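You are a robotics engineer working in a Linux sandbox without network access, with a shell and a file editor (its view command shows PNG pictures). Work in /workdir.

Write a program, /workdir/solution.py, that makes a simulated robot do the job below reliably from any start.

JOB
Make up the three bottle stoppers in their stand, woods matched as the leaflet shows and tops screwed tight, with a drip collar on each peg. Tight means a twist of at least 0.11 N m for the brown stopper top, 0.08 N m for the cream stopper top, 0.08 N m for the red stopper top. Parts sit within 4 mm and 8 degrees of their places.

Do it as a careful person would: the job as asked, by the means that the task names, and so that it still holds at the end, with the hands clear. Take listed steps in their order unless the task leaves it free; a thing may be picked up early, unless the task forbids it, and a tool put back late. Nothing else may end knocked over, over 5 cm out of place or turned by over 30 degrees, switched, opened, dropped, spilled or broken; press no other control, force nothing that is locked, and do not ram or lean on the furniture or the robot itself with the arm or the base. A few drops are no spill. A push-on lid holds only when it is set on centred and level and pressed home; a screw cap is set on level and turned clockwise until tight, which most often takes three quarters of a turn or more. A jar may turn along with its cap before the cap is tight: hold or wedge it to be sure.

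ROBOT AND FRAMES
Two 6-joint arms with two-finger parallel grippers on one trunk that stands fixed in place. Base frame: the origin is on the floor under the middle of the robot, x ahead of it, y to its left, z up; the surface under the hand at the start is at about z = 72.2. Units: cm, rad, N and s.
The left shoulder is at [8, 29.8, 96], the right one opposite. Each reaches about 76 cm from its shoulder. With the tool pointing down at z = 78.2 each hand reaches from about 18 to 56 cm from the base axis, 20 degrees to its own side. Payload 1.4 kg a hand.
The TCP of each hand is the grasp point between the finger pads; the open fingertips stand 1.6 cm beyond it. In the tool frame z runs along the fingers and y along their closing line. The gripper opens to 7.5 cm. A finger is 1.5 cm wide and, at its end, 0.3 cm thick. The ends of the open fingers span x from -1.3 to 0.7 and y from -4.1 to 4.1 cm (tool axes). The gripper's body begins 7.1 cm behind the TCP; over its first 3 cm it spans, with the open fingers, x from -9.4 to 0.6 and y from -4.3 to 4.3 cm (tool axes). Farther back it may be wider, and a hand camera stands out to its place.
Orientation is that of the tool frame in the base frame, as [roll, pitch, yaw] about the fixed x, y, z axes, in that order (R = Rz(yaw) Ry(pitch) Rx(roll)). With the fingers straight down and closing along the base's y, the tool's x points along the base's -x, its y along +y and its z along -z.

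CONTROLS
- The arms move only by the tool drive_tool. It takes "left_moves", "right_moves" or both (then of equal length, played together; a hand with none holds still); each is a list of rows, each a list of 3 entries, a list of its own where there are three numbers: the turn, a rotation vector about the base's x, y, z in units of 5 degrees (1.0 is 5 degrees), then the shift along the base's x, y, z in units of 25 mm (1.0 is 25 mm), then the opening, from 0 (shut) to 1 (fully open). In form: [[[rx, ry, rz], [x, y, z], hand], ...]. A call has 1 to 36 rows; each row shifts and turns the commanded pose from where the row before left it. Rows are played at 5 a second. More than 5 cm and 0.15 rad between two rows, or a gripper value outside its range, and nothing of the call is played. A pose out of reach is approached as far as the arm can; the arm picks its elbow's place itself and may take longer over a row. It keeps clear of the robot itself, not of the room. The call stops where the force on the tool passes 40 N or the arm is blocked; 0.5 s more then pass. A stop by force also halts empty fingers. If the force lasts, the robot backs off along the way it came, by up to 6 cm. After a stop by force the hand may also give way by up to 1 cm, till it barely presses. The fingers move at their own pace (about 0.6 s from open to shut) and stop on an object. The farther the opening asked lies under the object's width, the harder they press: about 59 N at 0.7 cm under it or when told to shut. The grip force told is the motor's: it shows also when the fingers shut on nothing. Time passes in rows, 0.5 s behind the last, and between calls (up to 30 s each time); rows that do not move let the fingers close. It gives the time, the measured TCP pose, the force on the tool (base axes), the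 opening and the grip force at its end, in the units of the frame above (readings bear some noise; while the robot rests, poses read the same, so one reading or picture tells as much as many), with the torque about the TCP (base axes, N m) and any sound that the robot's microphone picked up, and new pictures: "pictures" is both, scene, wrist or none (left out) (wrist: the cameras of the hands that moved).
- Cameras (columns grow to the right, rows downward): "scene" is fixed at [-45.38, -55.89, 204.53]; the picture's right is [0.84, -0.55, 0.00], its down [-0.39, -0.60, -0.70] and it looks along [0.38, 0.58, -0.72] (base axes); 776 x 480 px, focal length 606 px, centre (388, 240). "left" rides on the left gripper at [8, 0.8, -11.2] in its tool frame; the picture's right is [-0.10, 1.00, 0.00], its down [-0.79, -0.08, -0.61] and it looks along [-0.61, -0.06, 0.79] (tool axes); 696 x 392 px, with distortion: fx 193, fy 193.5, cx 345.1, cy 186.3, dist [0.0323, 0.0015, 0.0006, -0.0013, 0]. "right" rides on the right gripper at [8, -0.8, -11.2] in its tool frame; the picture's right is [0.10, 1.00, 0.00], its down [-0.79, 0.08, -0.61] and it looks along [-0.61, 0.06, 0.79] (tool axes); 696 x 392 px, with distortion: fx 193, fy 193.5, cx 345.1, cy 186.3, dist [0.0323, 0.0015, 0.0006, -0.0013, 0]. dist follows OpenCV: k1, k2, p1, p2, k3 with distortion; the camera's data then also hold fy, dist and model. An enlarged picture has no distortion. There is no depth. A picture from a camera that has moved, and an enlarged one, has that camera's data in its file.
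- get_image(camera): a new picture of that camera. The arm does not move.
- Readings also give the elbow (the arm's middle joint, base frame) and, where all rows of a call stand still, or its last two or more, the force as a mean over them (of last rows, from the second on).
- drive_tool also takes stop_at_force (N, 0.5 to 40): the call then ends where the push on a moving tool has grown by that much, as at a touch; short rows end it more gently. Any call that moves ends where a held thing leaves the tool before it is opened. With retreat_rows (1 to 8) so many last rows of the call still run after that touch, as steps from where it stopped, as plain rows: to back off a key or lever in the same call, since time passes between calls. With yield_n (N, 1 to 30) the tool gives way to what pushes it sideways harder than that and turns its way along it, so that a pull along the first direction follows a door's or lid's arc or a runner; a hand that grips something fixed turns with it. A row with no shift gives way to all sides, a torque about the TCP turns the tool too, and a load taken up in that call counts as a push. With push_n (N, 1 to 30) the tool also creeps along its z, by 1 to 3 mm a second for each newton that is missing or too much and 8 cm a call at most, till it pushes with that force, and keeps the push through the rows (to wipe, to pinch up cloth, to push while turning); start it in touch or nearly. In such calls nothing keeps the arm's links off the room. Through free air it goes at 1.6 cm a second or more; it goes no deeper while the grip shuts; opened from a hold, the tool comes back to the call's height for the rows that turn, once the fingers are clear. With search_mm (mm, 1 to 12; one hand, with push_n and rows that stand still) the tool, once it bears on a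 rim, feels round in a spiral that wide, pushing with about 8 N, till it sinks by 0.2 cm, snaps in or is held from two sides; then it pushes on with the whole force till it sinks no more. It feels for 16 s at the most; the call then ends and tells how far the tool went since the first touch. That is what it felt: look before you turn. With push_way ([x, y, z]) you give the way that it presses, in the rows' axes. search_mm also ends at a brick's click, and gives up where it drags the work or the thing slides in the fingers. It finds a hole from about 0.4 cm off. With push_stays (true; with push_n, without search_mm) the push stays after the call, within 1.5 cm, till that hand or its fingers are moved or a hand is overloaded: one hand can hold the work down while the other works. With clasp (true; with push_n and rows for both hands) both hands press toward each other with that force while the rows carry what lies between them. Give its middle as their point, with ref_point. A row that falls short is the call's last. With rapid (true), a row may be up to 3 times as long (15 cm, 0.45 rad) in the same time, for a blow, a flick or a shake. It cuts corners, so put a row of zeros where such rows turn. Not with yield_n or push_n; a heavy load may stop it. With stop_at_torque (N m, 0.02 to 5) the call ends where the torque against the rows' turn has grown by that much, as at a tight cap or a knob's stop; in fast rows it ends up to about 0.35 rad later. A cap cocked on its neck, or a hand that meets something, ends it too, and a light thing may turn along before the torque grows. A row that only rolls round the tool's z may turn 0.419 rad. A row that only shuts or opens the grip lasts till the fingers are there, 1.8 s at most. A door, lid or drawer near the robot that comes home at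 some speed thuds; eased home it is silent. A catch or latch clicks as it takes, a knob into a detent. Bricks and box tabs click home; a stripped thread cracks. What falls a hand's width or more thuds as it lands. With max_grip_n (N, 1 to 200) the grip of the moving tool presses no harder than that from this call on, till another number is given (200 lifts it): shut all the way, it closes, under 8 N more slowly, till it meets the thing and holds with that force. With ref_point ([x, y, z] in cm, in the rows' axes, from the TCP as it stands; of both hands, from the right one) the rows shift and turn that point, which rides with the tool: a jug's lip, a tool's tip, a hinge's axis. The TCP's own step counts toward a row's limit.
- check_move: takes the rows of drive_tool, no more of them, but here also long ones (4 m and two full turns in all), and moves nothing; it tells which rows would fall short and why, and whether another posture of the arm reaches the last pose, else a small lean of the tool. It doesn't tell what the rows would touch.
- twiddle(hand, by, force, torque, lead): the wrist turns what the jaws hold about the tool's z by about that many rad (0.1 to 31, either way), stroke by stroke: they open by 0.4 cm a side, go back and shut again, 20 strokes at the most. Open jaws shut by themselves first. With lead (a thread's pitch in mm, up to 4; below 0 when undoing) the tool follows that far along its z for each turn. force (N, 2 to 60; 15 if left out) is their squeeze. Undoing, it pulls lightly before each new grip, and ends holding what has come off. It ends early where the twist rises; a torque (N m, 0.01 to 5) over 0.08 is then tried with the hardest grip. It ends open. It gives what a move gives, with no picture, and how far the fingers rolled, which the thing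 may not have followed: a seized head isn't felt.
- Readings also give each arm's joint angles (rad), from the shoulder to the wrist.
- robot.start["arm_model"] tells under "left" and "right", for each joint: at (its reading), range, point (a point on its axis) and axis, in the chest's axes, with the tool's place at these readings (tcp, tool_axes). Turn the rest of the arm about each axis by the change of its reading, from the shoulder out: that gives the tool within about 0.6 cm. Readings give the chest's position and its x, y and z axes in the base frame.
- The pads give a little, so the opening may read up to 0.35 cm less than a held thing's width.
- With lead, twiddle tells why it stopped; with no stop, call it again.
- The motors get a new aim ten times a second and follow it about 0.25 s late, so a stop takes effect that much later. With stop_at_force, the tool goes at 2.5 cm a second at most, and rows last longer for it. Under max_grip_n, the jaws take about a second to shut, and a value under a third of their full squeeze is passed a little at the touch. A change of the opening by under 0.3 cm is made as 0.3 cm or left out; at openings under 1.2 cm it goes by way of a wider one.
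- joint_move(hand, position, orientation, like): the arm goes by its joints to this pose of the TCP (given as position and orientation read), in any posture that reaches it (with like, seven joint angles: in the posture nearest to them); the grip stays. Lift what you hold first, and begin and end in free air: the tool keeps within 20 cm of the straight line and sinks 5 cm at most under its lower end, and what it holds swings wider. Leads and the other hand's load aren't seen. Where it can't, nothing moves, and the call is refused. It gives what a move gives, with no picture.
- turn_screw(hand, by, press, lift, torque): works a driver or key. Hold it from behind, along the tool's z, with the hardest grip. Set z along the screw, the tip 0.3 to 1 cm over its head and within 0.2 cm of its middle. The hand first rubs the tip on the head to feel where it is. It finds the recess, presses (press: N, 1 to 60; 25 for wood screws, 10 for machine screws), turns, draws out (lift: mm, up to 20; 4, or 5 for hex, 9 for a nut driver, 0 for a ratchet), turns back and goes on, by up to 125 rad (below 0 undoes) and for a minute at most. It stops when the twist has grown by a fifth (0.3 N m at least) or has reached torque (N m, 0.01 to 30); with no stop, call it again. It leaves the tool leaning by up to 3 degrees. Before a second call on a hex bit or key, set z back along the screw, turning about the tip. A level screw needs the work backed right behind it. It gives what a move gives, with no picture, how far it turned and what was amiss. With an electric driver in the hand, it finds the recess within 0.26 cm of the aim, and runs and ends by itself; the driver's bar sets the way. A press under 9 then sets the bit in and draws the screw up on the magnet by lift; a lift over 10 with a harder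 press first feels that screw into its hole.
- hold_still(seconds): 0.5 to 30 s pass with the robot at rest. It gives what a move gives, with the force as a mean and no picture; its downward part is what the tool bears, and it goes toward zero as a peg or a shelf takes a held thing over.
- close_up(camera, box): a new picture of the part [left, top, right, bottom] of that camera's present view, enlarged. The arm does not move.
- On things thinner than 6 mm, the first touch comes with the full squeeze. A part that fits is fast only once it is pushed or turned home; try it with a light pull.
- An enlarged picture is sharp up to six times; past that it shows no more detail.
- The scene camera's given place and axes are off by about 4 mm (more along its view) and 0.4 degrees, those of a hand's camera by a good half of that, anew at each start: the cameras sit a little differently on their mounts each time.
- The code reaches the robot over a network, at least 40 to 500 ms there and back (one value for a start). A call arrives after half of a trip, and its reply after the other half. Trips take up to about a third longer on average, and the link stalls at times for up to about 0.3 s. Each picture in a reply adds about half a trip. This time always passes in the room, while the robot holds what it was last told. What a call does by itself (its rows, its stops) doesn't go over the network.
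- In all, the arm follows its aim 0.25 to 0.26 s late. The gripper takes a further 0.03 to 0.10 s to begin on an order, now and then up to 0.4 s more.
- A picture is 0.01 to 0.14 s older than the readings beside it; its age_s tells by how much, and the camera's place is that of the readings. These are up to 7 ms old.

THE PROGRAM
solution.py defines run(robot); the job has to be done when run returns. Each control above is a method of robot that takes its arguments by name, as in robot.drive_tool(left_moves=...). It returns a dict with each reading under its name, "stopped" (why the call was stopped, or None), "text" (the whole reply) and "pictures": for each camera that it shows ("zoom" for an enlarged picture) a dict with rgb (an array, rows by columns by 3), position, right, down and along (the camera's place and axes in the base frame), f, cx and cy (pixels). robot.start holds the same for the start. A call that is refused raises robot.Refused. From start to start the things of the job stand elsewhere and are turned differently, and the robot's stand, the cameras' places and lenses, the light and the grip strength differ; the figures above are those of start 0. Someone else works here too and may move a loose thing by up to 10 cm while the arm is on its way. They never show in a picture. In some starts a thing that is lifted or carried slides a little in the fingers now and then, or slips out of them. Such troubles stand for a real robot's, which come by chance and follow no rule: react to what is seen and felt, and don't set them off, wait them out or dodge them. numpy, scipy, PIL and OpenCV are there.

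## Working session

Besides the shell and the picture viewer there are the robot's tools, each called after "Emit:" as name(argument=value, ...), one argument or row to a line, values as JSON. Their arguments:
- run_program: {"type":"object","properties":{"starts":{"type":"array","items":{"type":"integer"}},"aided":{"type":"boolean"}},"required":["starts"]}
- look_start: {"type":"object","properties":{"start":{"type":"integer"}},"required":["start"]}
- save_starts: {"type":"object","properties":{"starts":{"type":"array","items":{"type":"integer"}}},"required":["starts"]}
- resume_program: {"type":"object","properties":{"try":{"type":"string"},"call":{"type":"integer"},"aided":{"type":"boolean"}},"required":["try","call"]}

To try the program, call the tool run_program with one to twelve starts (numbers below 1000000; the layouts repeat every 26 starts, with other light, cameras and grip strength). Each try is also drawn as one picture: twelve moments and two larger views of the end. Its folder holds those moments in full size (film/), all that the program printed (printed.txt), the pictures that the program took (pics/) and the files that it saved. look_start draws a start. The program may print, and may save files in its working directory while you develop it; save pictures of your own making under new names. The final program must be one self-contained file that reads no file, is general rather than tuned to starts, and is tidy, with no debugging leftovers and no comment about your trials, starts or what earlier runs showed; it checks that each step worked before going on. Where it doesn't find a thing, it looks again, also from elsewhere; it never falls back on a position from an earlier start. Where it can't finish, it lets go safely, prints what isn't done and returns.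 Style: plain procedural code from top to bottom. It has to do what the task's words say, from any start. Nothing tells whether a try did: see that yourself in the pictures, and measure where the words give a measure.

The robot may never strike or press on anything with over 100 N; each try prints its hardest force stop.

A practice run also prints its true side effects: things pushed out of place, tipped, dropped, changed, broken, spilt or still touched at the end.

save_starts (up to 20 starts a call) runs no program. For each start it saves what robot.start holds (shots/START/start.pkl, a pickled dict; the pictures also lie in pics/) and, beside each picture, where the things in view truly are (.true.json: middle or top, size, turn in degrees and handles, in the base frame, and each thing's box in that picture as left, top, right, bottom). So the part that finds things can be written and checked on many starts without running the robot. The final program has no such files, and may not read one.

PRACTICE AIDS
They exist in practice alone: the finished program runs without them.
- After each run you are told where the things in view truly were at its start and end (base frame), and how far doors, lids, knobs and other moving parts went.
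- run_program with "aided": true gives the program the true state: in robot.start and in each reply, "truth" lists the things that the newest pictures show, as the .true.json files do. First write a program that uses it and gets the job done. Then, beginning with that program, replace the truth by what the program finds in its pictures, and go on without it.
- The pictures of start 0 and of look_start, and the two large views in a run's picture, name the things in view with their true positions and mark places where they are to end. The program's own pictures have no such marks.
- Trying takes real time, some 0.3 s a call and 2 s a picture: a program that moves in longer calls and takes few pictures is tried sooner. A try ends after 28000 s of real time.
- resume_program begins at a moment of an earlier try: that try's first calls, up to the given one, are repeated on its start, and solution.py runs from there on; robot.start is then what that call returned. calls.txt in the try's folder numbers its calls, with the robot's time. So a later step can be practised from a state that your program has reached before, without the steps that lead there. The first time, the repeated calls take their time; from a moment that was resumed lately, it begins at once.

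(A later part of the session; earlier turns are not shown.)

```bash
cd /workdir && cat src/h_screwing.py src/i_job.py dev.py
```

```text
# ---------------------------------------------------------------- screwing a top on

# How far up the cone the turning hand has its TCP, how far it rolls either way (rad), and the thread's pitch.
CHUCK = 3.15
SWEEP = 1.5
PITCH = 0.15
FLANGE = 2.48
CLEAR_OF_CONE = 4.5
# The twist (N m) that the arms have to feel; it leaves a margin over what the job asks for.
TIGHT = 0.18


def start_thread(hand, entry):
    """Turns the held top clockwise on its stud as far as the hand can go, pressing lightly."""
    arm = arms[hand]
    foot = foot_of_held(hand)
    tool = shifted(tool_pose(hand), (entry - foot) * (1, 1, 0))
    centre = np.r_[entry[:2], foot[2]]
    poses = compose((centre, about_z(-np.radians(np.arange(0, 121, 5)))), shifted(tool, -centre))
    free = np.isfinite(pose_costs(hand, poses, arm['width'], [])[0]) | (np.arange(len(poses[0])) < 8)
    count = np.r_[free, False].argmin()
    drive(hand, [pressing(hand, pose, centre, -3 * UP) for pose in zip(poses[0][:count], poses[1][:count])], 0.7)
    dev_log('stroke', 5 * (count - 1), foot_of_held(hand) - entry)  #dev
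    drive(hand, [reach(hand, (poses[0][count - 1], poses[1][count - 1]))[1]], rests=0)


def cone_came_along(hand, place):
    """Looks whether the cone and ring hang on the lifted top; if so, they are one loose stopper from then on."""
    arm = arms[hand]
    top, below = arm['held'], stack_at(place)
    shape = f"loose {top['wood']} stopper"
    hold = compose(arm['hold'], (-TOP_HEIGHTS[shape][1] * UP, np.eye(3)))
    view = look(hand)
    zoom = enlarge(view, 'cone', shifted(seat_pose('cone', place), 3 * UP))
    shares = []
    for pose in (compose(view['tool'], hold), seat_pose('cone', place)):
        things = [('cone', pose), ('ring', compose(pose, ((SEATED['ring'] - SEATED['cone']) * UP, np.eye(3)))),
                  (top['shape'], compose(view['tool'], arm['hold']))]
        shares.append([fit_part(*thing, [unmasked(zoom)], doubt_along(np.eye(3), (0.1,) * 3, (0.03,) * 3), (0.25, 0.2, 0.15, 0.1),
                                [other for other in things if other is not thing])[1] for thing in things[:2]])
    dev_log('LIFTED?', np.array(shares).ravel(), dev_miss(dict(shape='cone'), compose(view['tool'], hold)))  #dev
    dev_shot('lifted', zoom, [('cone', compose(view['tool'], hold))])  #dev
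    if sum(shares[0]) < sum(shares[1]):
        return False
    stopper = dict(shape=shape, wood=top['wood'], pose=None, place=None, sure=True)
    world['parts'] = [part for part in world['parts'] if not any(part is used for used in below + [top])] + [stopper]
    arm.update(held=stopper, hold=hold)
    return True


def screw_on(hand, place, tool):
    """Starts the held top on its stud till the cone hangs on it."""
    for _ in range(4):
        start_thread(hand, insert(hand, place, tool))
        drive(hand, [reach(hand, shifted(tool_pose(hand), HOVER * UP))[1]], 0.25, rests=0)
        if cone_came_along(hand, place):
            return
    raise Trouble(f"the {title(arms[hand]['held'])} does not take on its thread")


def choose_meeting(holder):
    """Poses in mid air for both hands, such that the one at the cone can roll far either way."""
    turner = OTHER[holder]
    places = np.array(list(itertools.product(range(32, 45, 4), range(-10, 11, 4), (100, 105, 110), range(-100, -39, 10),
                                             range(60, 101, 10))), float)
    readings = places[:, :3] * (1, SIDE[turner], 1), tool_axes(places[:, 3] * SIDE[turner], places[:, 4])
    grasps = compose(correction(turner, arms[turner]['q']), readings)
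    rolled = [rough_joints(turner, (grasps[0], grasps[1] @ about_z(angle))) for angle in np.linspace(-SWEEP, SWEEP, 9)]
    room = np.min([joint_room(q) for q in rolled], 0)
    cones = grasps[0][:, None] - CHUCK * grasps[1][:, None, :, 2], grasps[1][:, None]
    holds = holding_poses(arms[holder]['hold'], cones)
    merit = np.minimum(room[:, None], 1.5 * joint_room(rough_joints(holder, holds)))
    merit += 0.1 * np.min([np.minimum(q - JOINT_LOW, JOINT_HIGH - q)[:, :5].min(1) for q in rolled], 0)[:, None]
    i, j = np.unravel_index(np.nan_to_num(merit, nan=-1).argmax(), merit.shape)
    dev_log('meeting', places[i], room[i], merit[i, j])  #dev
    return (holds[0][i, j], holds[1][i, j]), (grasps[0][i], grasps[1][i])


def chuck_pose(pose, axes, back=0.0):
    """The tool pose, near to these axes, that takes a stopper by its cone from the tip."""
    axis = pose[1][:, 2]
    return pose[0] + (CHUCK - back) * axis, swing(axes[:, 2], axis) @ axes


def reach_for_cone(turner, stopper, axes):
    """Slips the open fingers over the cone that the other hand holds out, looking twice; tells the grasp."""
    views = []
    for back in (2.0, 0.0):
        views.append(enlarge(look(turner), stopper['shape'], stopper['pose']))
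        strays = np.array(list(itertools.product((0, -0.6, 0.6), (0, -0.6, 0.6), [0])))[:1 if len(views) > 1 else None]
        pose, share, count = max((fit_part(stopper['shape'], shifted(stopper['pose'], axes @ stray), views,
                                           doubt_along(np.eye(3), (0.2,) * 3, (0.02,) * 3)) for stray in strays), key=lambda fit: fit[1])
        dev_log('  seen', share, count, difference(stopper['pose'], pose), dev_miss(stopper, pose))  #dev
        dev_shot('meet', views[-1], [(stopper['shape'], pose)])  #dev
        if share > 0.3:
            stopper['pose'] = pose
        move(turner, chuck_pose(stopper['pose'], axes, back))
    return chuck_pose(stopper['pose'], axes)


def roll_hand(hand, grasp, start, end, pace=1.0, **options):
    """Rolls the hand about the axis of a grasp."""
    angles = np.linspace(start, end, int(abs(end - start) / 0.1) + 2)[1:]
    return drive(hand, [reach(hand, (grasp[0], grasp[1] @ about_z(angle)))[1] for angle in angles], pace, **options)


def screw_in(turner, grasp):
    """Turns the cone stroke by stroke till the fingers have twice slipped on it under a firm twist."""
    holder, arm = OTHER[turner], arms[turner]
    angle, firm, unloaded = 0.0, 0, None
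    for stroke in range(14):
        start = 0.0 if firm else -SWEEP
        roll_hand(turner, grasp, angle, start, 2.0, rests=0, rapid=True)
        reply, angle = grip(turner, 0, GRIP if stroke < 10 else FULL_GRIP), start
        if abs(arm['width'] - FLANGE) > 0.35:
            raise Trouble('the fingers did not close on the cone')
        if unloaded is None:
            unloaded = np.array(reply[holder + '_ft_torque'])
            dev_shot('chucked', enlarge(look(holder), 'cone', arms[holder]['held']['pose']), [])  #dev
        for end in [0.7] if firm else np.linspace(start, SWEEP, 4)[1:]:
            reply, angle = roll_hand(turner, grasp, angle, end, rests=0), end
            twist = (reply[holder + '_ft_torque'] - unloaded - reply[turner + '_ft_torque']) @ arm['reading'][1][:, 2] / 2
            dev_log('  twist', stroke, twist, np.array([reply[holder + '_ft_torque'] - unloaded, reply[turner + '_ft_torque']]) @ arm['reading'][1][:, 2], 'w', arm['width'], arms[holder]['width'], (tool_pose(turner)[0] - grasp[0]) @ tool_pose(turner)[1]) if end > 0.6 or twist > 0.1 else None  #dev
            if twist > TIGHT:
                break
        grip(turner, CLEAR_OF_CONE)
        firm = firm + 1 if twist > TIGHT else 0
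        if firm == 2:
            return
        if stroke < 6:
            grasp = shifted(grasp, PITCH * SWEEP / math.pi * grasp[1][:, 2])
    raise Trouble('the top does not get tight')


def meet_and_screw(turner, stopper, axes):
    """Takes hold of the cone, screws it in and draws back; tells whether the stopper got tight."""
    arms[turner]['opening'] = CLEAR_OF_CONE
    travel(turner, chuck_pose(stopper['pose'], axes, 8))
    try:
        screw_in(turner, reach_for_cone(turner, stopper, axes))
        return True
    except Trouble as trouble:
        print(f'Taking hold of the cone again: {trouble}.')
        dev_log('MEET TROUBLE', trouble, arms[turner]['width'])  #dev
        dev_shot('mishap', photograph(OTHER[turner]), [])  #dev
        return False
    finally:
        grip(turner, CLEAR_OF_CONE)
        move(turner, compose(tool_pose(turner), (-9 * UP, np.eye(3))), 0.8)


def tighten(holder):
    """Holds a loose stopper out by its top while the other hand screws the cone in."""
    turner, arm = OTHER[holder], arms[holder]
    stopper, loose = arm['held'], arm['held']['shape']
    holding, grasp = choose_meeting(holder)
    grip(holder, 0)
    travel(holder, holding)
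    dev_log('MEET', holder, dev_turn(holding), joint_room(arm['q']))  #dev
    for _ in range(3):
        if arm['width'] < EMPTY:
            raise Trouble(f'the {title(stopper)} has left the hand')
        check_hold(holder, look(holder), 0.2)
        stopper['pose'] = compose(tool_pose(holder), arm['hold'])
        if meet_and_screw(turner, stopper, grasp[1]):
            break
    else:
        raise Trouble(f'the {title(stopper)} could not be tightened')
    stopper['shape'] = loose.replace('loose', 'tight')
    arm['hold'] = compose(arm['hold'], ((TOP_HEIGHTS[loose][1] - TOP_HEIGHTS[stopper['shape']][1]) * UP, np.eye(3)))
    park(turner)
    stopper['pose'] = None
    zoom = check_hold(holder, look(holder), 0.15)
    dev_log('TIGHT?', [fit_part(shape, compose(compose(zoom['tool'], arm['hold']), (-d * UP, np.eye(3))), [unmasked(zoom)], doubt_along(np.eye(3), (0.1,) * 3, (0.02,) * 3))[1] for shape, d in ((loose, 0.4), (stopper['shape'], 0))])  #dev
# ---------------------------------------------------------------- the job

ATTEMPTS = 4


def open_steps():
    """What is left to do: the stage on the leaflet, the place, and the parts that would serve."""
    steps = []
    for place, (ring, top) in WOODS.items():
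        stoppers = [part for part in world['parts'] if kind(part['shape']) == 'stopper' and part['wood'] == top]
        stage = 2 if stoppers else len(stack_at(place))
        wanted = [('cone', 'steel'), ('ring', ring), (top + ' top', top)][stage]
        parts = [part for part in world['parts'] if (part['shape'], part['wood']) == wanted and part['place'] is None]
        if not stoppers or stoppers[0]['place'] != place or stoppers[0]['shape'].startswith('loose'):
            steps.append((stage, place, stoppers or parts))
    collars = [part for part in world['parts'] if part['shape'] == 'collar']
    return steps + [(3, place, [part for part in collars if part['place'] is None])
                    for place in PEGS if all(part['place'] != place for part in collars)]


def choose_step(tries):
    """The stage, place and part of the easiest step of the earliest stage that can be worked on."""
    steps = [(stage, place, part) for stage, place, parts in open_steps() for part in parts
             if tries.count((stage, place)) < ATTEMPTS]
    steps = [step for step in steps if step[0] == min(stage for stage, _, _ in steps)]

    def effort(step):
        stage, place, part = step
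        if part['pose'] is None:
            return math.inf
        way = plan(part, seat_pose(part['shape'], place))
        far_side_first = 0.1 * HOLES[place] * SIDE[way['hand']]
        dev_log('   option', title(part), place, way['hand'], way['cost'])  #dev
        return min(max(way['cost'], 4.0), 50.0) + far_side_first + 0.05 * min(way['cost'], 4.0) + 3 * tries.count((stage, place))

    return min(steps, key=effort) if len(steps) > 1 else (steps or [None])[0]


def do_step(place, part):
    on_its_stud = np.linalg.norm(part['pose'][0] - seat_pose(part['shape'], place)[0]) < 1
    hand, tool = fetch(part, place)
    arm = arms[hand]
    if kind(part['shape']) == 'top' and not (on_its_stud and cone_came_along(hand, place)):
        screw_on(hand, place, tool)
    if arm['held']['shape'].startswith('loose'):
        tighten(hand)
        cost, tool = best_seating(hand, arm['held'], arm['hold'], seat_pose('stopper', place))
        if cost == math.inf:
            raise Trouble(f"the {title(arm['held'])} can't be brought to its hole as it is held")
    set_in_place(hand, place, tool)


def own_seat(part, point, within):
    """The place under a point where the part belongs and could sit, if there is one."""
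    for _, place, parts in open_steps():
        if any(part is other for other in parts) and np.linalg.norm((seat_pose(part['shape'], place)[0] - point)[:2]) < within:
            return place
    return None


def lay_aside(hand):
    """Puts a held stopper back in its hole, or else the held part on a free spot, as flat as the hand can."""
    arm = arms[hand]
    part, shape = arm['held'], arm['held']['shape']
    check_hold(hand, look(hand), 0.4)
    place = own_seat(part, np.zeros(3), math.inf)
    if kind(shape) == 'stopper' and part['sure']:
        part['sure'] = False
        cost, tool = best_seating(hand, part, arm['hold'], seat_pose(shape, place))
        if cost < math.inf:
            return set_in_place(hand, place, tool)
    for tilt in RESTS[shape] + (60, 45, 20, 0):
        stations = [{'pose': pose, 'to come': 0.0} for spot in clear_spots(part)[:8] for pose in poses_on_spot(shape, spot, tilt)[::2]]
        cost, pose, tool = best_station(hand, part, arm['hold'], stations)
        if cost < math.inf:
            return put_down(hand, pose, tool)
    raise Trouble(f'there is no place to put the {title(part)} down')


def note_drop(hand):
    """Takes a part that has left the hand to be on the seat or the surface below."""
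    arm = arms[hand]
    part, pose = arm['held'], compose(tool_pose(hand), arm['hold'])
    print(f'The {title(part)} slipped out of the fingers.')
    place = own_seat(part, pose[0], 1.5)
    below = np.r_[waist(part['shape'], pose)[:2], surface_height(waist(part['shape'], pose))]
    part.update(pose=poses_on_spot(part['shape'], below, RESTS[part['shape']][0])[0] if place is None
                else seat_pose(part['shape'], place), sure=False)
    arm['held'] = None


def free_hands():
    """Notes what the hands have dropped, lifts them clear and lays aside what they still hold."""
    for hand, arm in arms.items():
        if arm['held'] is not None:
            grip(hand, 0, GRIP)
            if arm['width'] < EMPTY:
                note_drop(hand)
        elif arm['opening'] == 0:
            grip(hand, min(arm['width'] + SPARE, FULL_OPENING))
        if arm['sightings'] and tool_pose(hand)[0][2] < 14:
            arm['aim'] = arm['reading']
            lifts = [shifted(tool_pose(hand), height * UP) for height in (HOVER, 3.0, 0.0)]
            move(hand, max(lifts, key=lambda lift: joint_room(reach(hand, lift)[0]) > 0))
    for hand, arm in arms.items():
        if arm['held'] is not None:
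            park(OTHER[hand])
            arm['held']['pose'] = None
            lay_aside(hand)


def find_again():
    """Looks from several sides at the parts in doubt, round about for those that are gone, then all over the board."""
    for hand in SIDE:
        parts = [part for part in world['parts'] if not part['sure'] and part['pose'] is not None and nearer_hand(part['pose'][0]) == hand]
        spots = [middle(part['shape'], part['pose']) for part in parts]
        views = inspect(hand, spots)
        for part, spot in zip(parts, spots):
            part.update(place=None, sure=True)
            place = own_seat(part, spot, 1.5)
            if place is None:
                part['pose'] = None
            else:
                fit_at_seat(part, place, best_views(views, spot, 3))
        if views and lost_parts():
            recognise(views, spots)
            take_stock(hand, views)
    if lost_parts():
        survey()


def work():
    """Does step after step; after any trouble it frees the hands and takes stock anew. At the end it checks the stand."""
    tries, troubles, in_order, checked = [], 0, False, False
    while troubles < 25:
        try:
            if not in_order:
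                free_hands()
                find_again()
                in_order = True
                dev_state('found')  #dev
            step = choose_step(tries)
            if step is None and checked:
                return
            if step is None:
                for part in world['parts']:
                    part['sure'] = part['place'] is None or kind(part['shape']) not in ('stopper', 'collar')
                in_order, checked = False, True
                continue
            stage, place, part = step
            tries.append((stage, place))
            checked = False
            dev_log('STEP', stage, place, title(part))  #dev
            if part['pose'] is None:
                raise Trouble(f'the {title(part)} has not been found')
            do_step(place, part)
            world['grasp'] = None
            dev_state(title(part))  #dev
        except Trouble as trouble:
            troubles, in_order = troubles + 1, False
            world['failed'] += [world['grasp']] if world['grasp'] else []
            world['grasp'] = None
            print(f'Trying again: {trouble}.')
            dev_log('TROUBLE', trouble)  #dev
            dev_state('trouble')  #dev


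def run(robot):
    begin(robot)
    work()
    try:
        free_hands()
        for hand in SIDE:
            park(hand)
    except Trouble as trouble:
        print(f'The hands could not be cleared: {trouble}.')
    for stage, place, _ in open_steps():
        print(f"Not done: the {place} {('cone', 'ring', 'top', 'collar')[stage]}.")
    if not open_steps():
        print('All three stoppers are made up, and both collars are on their pegs.')
import pickle as _pickle, time as _time, os as _os
np.set_printoptions(precision=2, suppress=True, linewidth=220)
_dev = dict(n=0, time=0, truth=None, t0=_time.time(), quiet=False, offline=False)
def dev_log(*a):
    s = ' '.join(str(np.round(x, 2)) if isinstance(x, (float, np.floating)) else str(x) for x in a)
    if _dev['offline']:
        if not _dev['quiet']: print(s)
        return
    with open('log.txt', 'a') as f: f.write(f"[{_dev['n']} {_dev['time']:.0f}s] {s}\n")
def dev_call(control, arguments, reply):
    _dev['n'] += 1
    _dev['time'] = reply.get('time', _dev['time'])
    if reply.get('truth'): _dev['truth'] = reply['truth']
    extra = [l for l in reply['text'].split('\n') if not l.startswith(('time', 'left', 'right', 'chest', 'pictures', 'truth', 'stops so far')) and 'times; it has' not in l and not l.startswith('taken') and l.strip()]
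    if reply['stopped'] or extra: dev_log('  call', control, {k: v for k, v in arguments.items() if 'moves' not in k and k != 'pictures'}, 'STOPPED' if reply['stopped'] else '', '|'.join(extra)[:300])
def dev_slim(view):
    return {k: (cv2.imencode('.png', v)[1] if k in ('rgb', 'blocked') else v) for k, v in view.items() if k not in ('smooth', 'gradients')}
def dev_fat(view):
    v = dict(view); v['rgb'] = cv2.imdecode(v['rgb'], -1); v['blocked'] = cv2.imdecode(v['blocked'], -1)
    v['smooth'] = cv2.GaussianBlur(v['rgb'].astype(np.float32), (0, 0), 0.8); v['gradients'] = {}; return v
def dev_save(name, obj):
    _pickle.dump(obj, open(name + '.pkl', 'wb'))

class _Offline:
    class Refused(Exception): pass
    def __init__(self, start): self.start = start
def dev_offline(start=0):
    _dev['offline'] = True
    begin(_Offline(_pickle.load(open(f'/workdir/shots/{start}/start.pkl', 'rb'))))
def dev_truth(hand=None, show=True):
    """truth in the board frame"""
    out = []
    for t in _dev['truth'] or []:
        if 'board' in t['name']: _dev['board'] = np.array(t['centre'][:2] + [73.4])
    for t in _dev['truth'] or []:
        out.append(dict(t, c=np.array(t['centre']) - _dev['board']))
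    return out
def dev_near(point, radius=6):
    return '; '.join(f"{t['name'].split()[0]} {t['name'].split()[-1]} {t['c']} y{t['yaw']:.0f} t{t['tilt']}" for t in dev_truth() if np.linalg.norm((t['c'] - point)[:2]) < radius and 'board' not in t['name'] or 'stand' in t['name'])
def dev_state(name):
    A = {h: dict(a, **({'sample view': dev_slim(a['sample view'])} if 'sample view' in a else {})) for h, a in arms.items()}
    dev_save('s%04d_%s' % (_dev['n'], name.replace(' ', '_')), dict(arms=A, world={k: v for k, v in world.items() if k not in ('robot', 'vote')}, n=_dev['n'], board=_dev.get('board')))
def dev_resume(robot, path):
    d = _pickle.load(open(path, 'rb'))
    begin(robot); arms.update(d['arms']); world.update(d.get('world', {})); _dev['n'] = d.get('n', 0); _dev['board'] = d.get('board')
    for a in arms.values():
        if 'sample view' in a: a['sample view'] = dev_fat(a['sample view'])
    old = {h: arms[h]['reading'] for h in arms}
    take_readings(robot.start)
    for h in arms:
        off = difference(old[h], arms[h]['reading'])
        if np.abs(off).max() > 0.3: arms[h]['aim'] = arms[h]['reading']; dev_log('resume differs', h, off)
    return d

def dev_survey(path):
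    """load a survey offline"""
    d = _pickle.load(open(path, 'rb')); dev_offline(0); arms.update(d['arms'])
    views = [dev_fat(v) for v in d['views'] + d.get('more', [])]; _dev['spots'] = d.get('spots')
    for v in views:
        half = v['width']/2
        for side in (-1, 1):
            c = [(x, side*(half+out), z) for x, z, th in ((0.9, 1.8, 0.5), (-0.7, 1.8, 0.5), (0.9, -4.5, 2.6), (0.9, -6.0, 2.6), (-9.4, -4.2, 1.0)) for out in (-0.05, th)]
            e = compose(inverse(v['reading']), v['given'])
            cv2.fillConvexPoly(v['blocked'], cv2.convexHull(np.round(project(v, np.array(c), e)).astype(np.int32)), 255)
    _dev['truth'] = d['truth']
    return views
def dev_draw(items, views, name='m', size=200, cols=8):
    """items: (shape, pose, label); one row of crops for each"""
    rows = []
    for shape, pose, label in items:
        c = middle(shape, pose); crops = []
        good = [v for v in views if in_picture(v, c[None])[0]]
        good.sort(key=lambda v: np.linalg.norm(v['eye'][0]-c)/v['focal'][0])
        for v in good[:cols]:
            px = project(v, c); rad = (length(shape)/2+1.6)*np.abs(project(v, c+0.1*np.eye(3))-px).max()/0.1
            k = size/2/rad; M = np.array([[k, 0, size/2-k*px[0]], [0, k, size/2-k*px[1]]])
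            im = cv2.warpAffine(v['rgb'], M, (size, size), flags=cv2.INTER_CUBIC)
            P, T, s = outline(shape, pose, v['eye'][0]); s &= in_sight(v, P)
            for p in project(v, P[s]): cv2.circle(im, tuple(np.round((M@np.r_[p, 1])*16).astype(int)), 10 if size < 300 else 16, (0, 255, 0), -1, cv2.LINE_AA, 4)
            crops.append(im)
        crops += [np.zeros((size, size, 3), np.uint8)]*(cols-len(crops))
        row = np.hstack(crops); cv2.putText(row, label, (2, 12), 0, 0.42, (0, 255, 255)); rows.append(row)
    cv2.imwrite(f'/workdir/v/{name}.png', np.vstack(rows)[..., ::-1])

def dev_turn(T):
    z=T[1][:,2]; y=T[1][:,1]; h=math.degrees(math.atan2(-y[0],y[1])); cant=math.degrees(math.asin(y[2]))
    return f"h{h:.0f} l{math.degrees(math.atan2(z@direction(h,90),-z[2])):.0f}"+(f" c{cant:.0f}" if abs(cant)>2 else '')
def dev_miss(part, pose):
    """estimate minus truth"""
    if not _dev['truth']: return ''
    shape = part['shape']
    if kind(shape) == 'stopper': shape = 'cone'
    try: T = [t for t in dev_truth() if t['name'].split()[-1] == kind(shape)]
    except Exception: return 'no board'
    if not T: return 'no truth'
    c = middle(shape, pose); t = min(T, key=lambda t: np.linalg.norm(t['c'] - c))
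    return f"err {c - t['c']} tilt {angle_between(pose[1][:, 2], UP):.1f}/{t['tilt']}"
def dev_peek(hand):
    return ''
def dev_shot(name, view, items, stand=None):
    if _dev['offline']: return
    im = view['rgb'].copy(); pts = []
    for shape, pose in items:
        P, T, s = outline(shape, pose, view['eye'][0]); pts.append(P[s])
    if stand is not None: pts.append(stand_outline(stand, view)[0])
    for P in pts:
        for p in project(view, P): cv2.circle(im, tuple(np.round(p*16).astype(int).tolist()), 18, (0, 255, 0), -1, cv2.LINE_AA, 4)
    cv2.putText(im, f"{_dev['n']} {name}", (4, 22), 0, 0.8, (255, 255, 0), 2)
    cv2.imwrite(f"z{_dev['n']:04d}_{name}.jpg", im[..., ::-1])
def dev_hook(*a): pass

def dev_stand():
    try: return [f"true {t['c'][:2]} {t['yaw']}" for t in dev_truth() if t['name'].endswith('stand')]
    except Exception: return ''
def dev_keep(name, view, **data):
    if _dev['offline']: return
    v = dev_slim(view); v['rgb'] = cv2.imencode('.jpg', view['rgb'], [cv2.IMWRITE_JPEG_QUALITY, 97])[1]
    try: T = dev_truth()
    except Exception: T = None
    dev_save('k%04d_%s' % (_dev['n'], name), dict(data, view=v, truth=T))
```

```bash
cd /workdir && cat ed.py && grep -n "'smooth'\|'rgb'\|gradients" src/*.py | cut -c1-170 && cat t11.py | head -30 && cat brief.py
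```

```text
def edit(path, *pairs):
    s = open(path).read()
    for a, b in pairs:
        assert s.count(a) == 1, (path, a, s.count(a))
        s = s.replace(a, b)
    open(path, 'w').write(s)
def cut(path, start, end, new):
    s = open(path).read()
    a = s.index(start); b = s.index(end, a) if end else len(s)
    open(path, 'w').write(s[:a] + new + s[b:])
src/b_vision.py:5:    return dict(eye=(np.array(picture['position'], float), u @ v), rgb=picture['rgb'],
src/b_vision.py:8:                smooth=cv2.GaussianBlur(picture['rgb'].astype(np.float32), (0, 0), 0.8),
src/b_vision.py:9:                blocked=np.zeros(picture['rgb'].shape[:2], np.uint8), gradients={}, enlarged=False)
src/b_vision.py:97:        seen = sample(view['smooth'], project(view, points[in_sight(view, points)]))
src/b_vision.py:126:    profile = sum(sample(view['smooth'], line + k * along) for k in (-1.5, 0, 1.5)) / 3
src/b_vision.py:210:    """Those changes of the camera's pose that lay the furniture's edges on the strongest gradients."""
src/b_vision.py:211:    soft = cv2.GaussianBlur(view['smooth'], (0, 0), blur) * blur
src/b_vision.py:267:    bright = np.max([view['smooth'].max(2) for view in views], 0)
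src/c_search.py:21:def gradients(view, blur):
src/c_search.py:22:    """The products of a picture's gradients across and down, relative to its brightness."""
src/c_search.py:23:    if blur not in view['gradients']:
src/c_search.py:24:        soft = cv2.GaussianBlur(view['smooth'], (0, 0), blur)
src/c_search.py:27:        view['gradients'][blur] = np.dstack([(across * across).sum(2), (across * down).sum(2), (down * down).sum(2)])
src/c_search.py:28:    return view['gradients'][blur]
src/c_search.py:56:            white, beside = [sample(view['smooth'], p)[..., 2] for p in pixels]
src/c_search.py:69:    tensor = gradients(view, 0.7)
src/c_search.py:124:    """The resting poses round a spot in which a shape lays its edges on the strongest gradients, with their scores."""
src/c_search.py:142:        tensor = sample(gradients(view, blur), np.float32(pixels)[:, None] + np.float32(shifts)[which[0]])
src/c_search.py:168:            red, green, blue = np.log((np.median(sample(view['smooth'], project(view, points[good])), 0) + 3)
src/e_looking.py:50:    """The pose within a spread of x, y and turn in which the stand lays its edges on the strongest gradients."""
src/e_looking.py:53:    tensors = gradients(view, 1.5)
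from core import *
import pickle, sys, glob
def load(path):
    dev_offline(0); d=pickle.load(open(path,'rb')); arms.update(d['arms']); world.update(d['world'])
if __name__=='__main__':
    load(sorted(glob.glob('runs/028_start2/s065*trouble.pkl'))[1])
    hand='right'; arm=arms[hand]; part=arm['held']; shape=part['shape']
    print(len(clear_spots(part)), clear_spots(part))
    for tilt in (82,60,45,20,0):
        for spot in clear_spots(part)[:8]:
            best=min(pose_costs(hand,holding_poses(arm['hold'],pose),6.5,[part])[0].min() for pose in poses_on_spot(shape,spot,tilt)[::2])
            print(tilt,spot,best)
import sys, glob, re
# brief.py RUN : one compact line per step
for d in sorted(glob.glob(f'runs/{sys.argv[1]}*')):
    try: L = open(d + '/log.txt').read().splitlines()
    except Exception: print(d, 'no log'); continue
    out = []; pecks = 0; strokes = None
    def flush():
        global pecks
        if pecks: out.append(f'p{pecks}')
        pecks = 0
    for l in L:
        m = re.match(r'\[(\d+) (\d+)s\] +(.*)', l)
        if not m: continue
        n, t, s = m.groups(); s = re.sub(r'np.float64', '', s); w = s.split()
        if w[0] == 'peck': pecks += 1; continue
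        if w[0] in ('STEP', 'TROUBLE', 'LIFTED?', 'SEATED?', 'MEET'): flush()
        if w[0] == 'STEP': out.append(f'| {n}:' + w[2][0] + '.' + ''.join(x[:3] for x in w[3:]))
        elif w[0] == 'PLAN':
            i = [k for k, x in enumerate(w) if x in ('left', 'right')][0]
            out.append(w[i][0].upper() + (f'({w[i+1]})' if float(w[i+1]) > 2 else ''))
        elif w[0] == 'PUT': out.append('put')
        elif w[0] == 'TROUBLE' or s.startswith('MEET TROUBLE'):
            s = s.replace('TROUBLE ', '').replace('the ', '').replace('was stopped: stopped ', '')[:75]
            if out and out[-1].endswith(s + ']'): continue
            out.append(f'[!!{n} {s}]')
        elif w[0] == 'LIFTED?':
            v = [float(x) for x in re.findall(r'[\d.]+', s.split(']')[0])]
            if v[0] + v[1] - v[2] - v[3] < 0.5: out.append(f'lift{v}')
        elif w[0] == 'twist': strokes = (w[1], w[2])
        elif w[0] == 'TIGHT?': out.append(f's{strokes[0]}:{strokes[1]}')
        elif w[0] == 'call' and 'STOPPED' not in s and 'stops so far' not in s: out.append(f'<{n} {s[5:130]}>')
        elif w[0] == 'route': out.append(f'<{n} route {w[2]}>')
    print('==', d, L[-1].split(']')[0][1:], ' '.join(out))
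```

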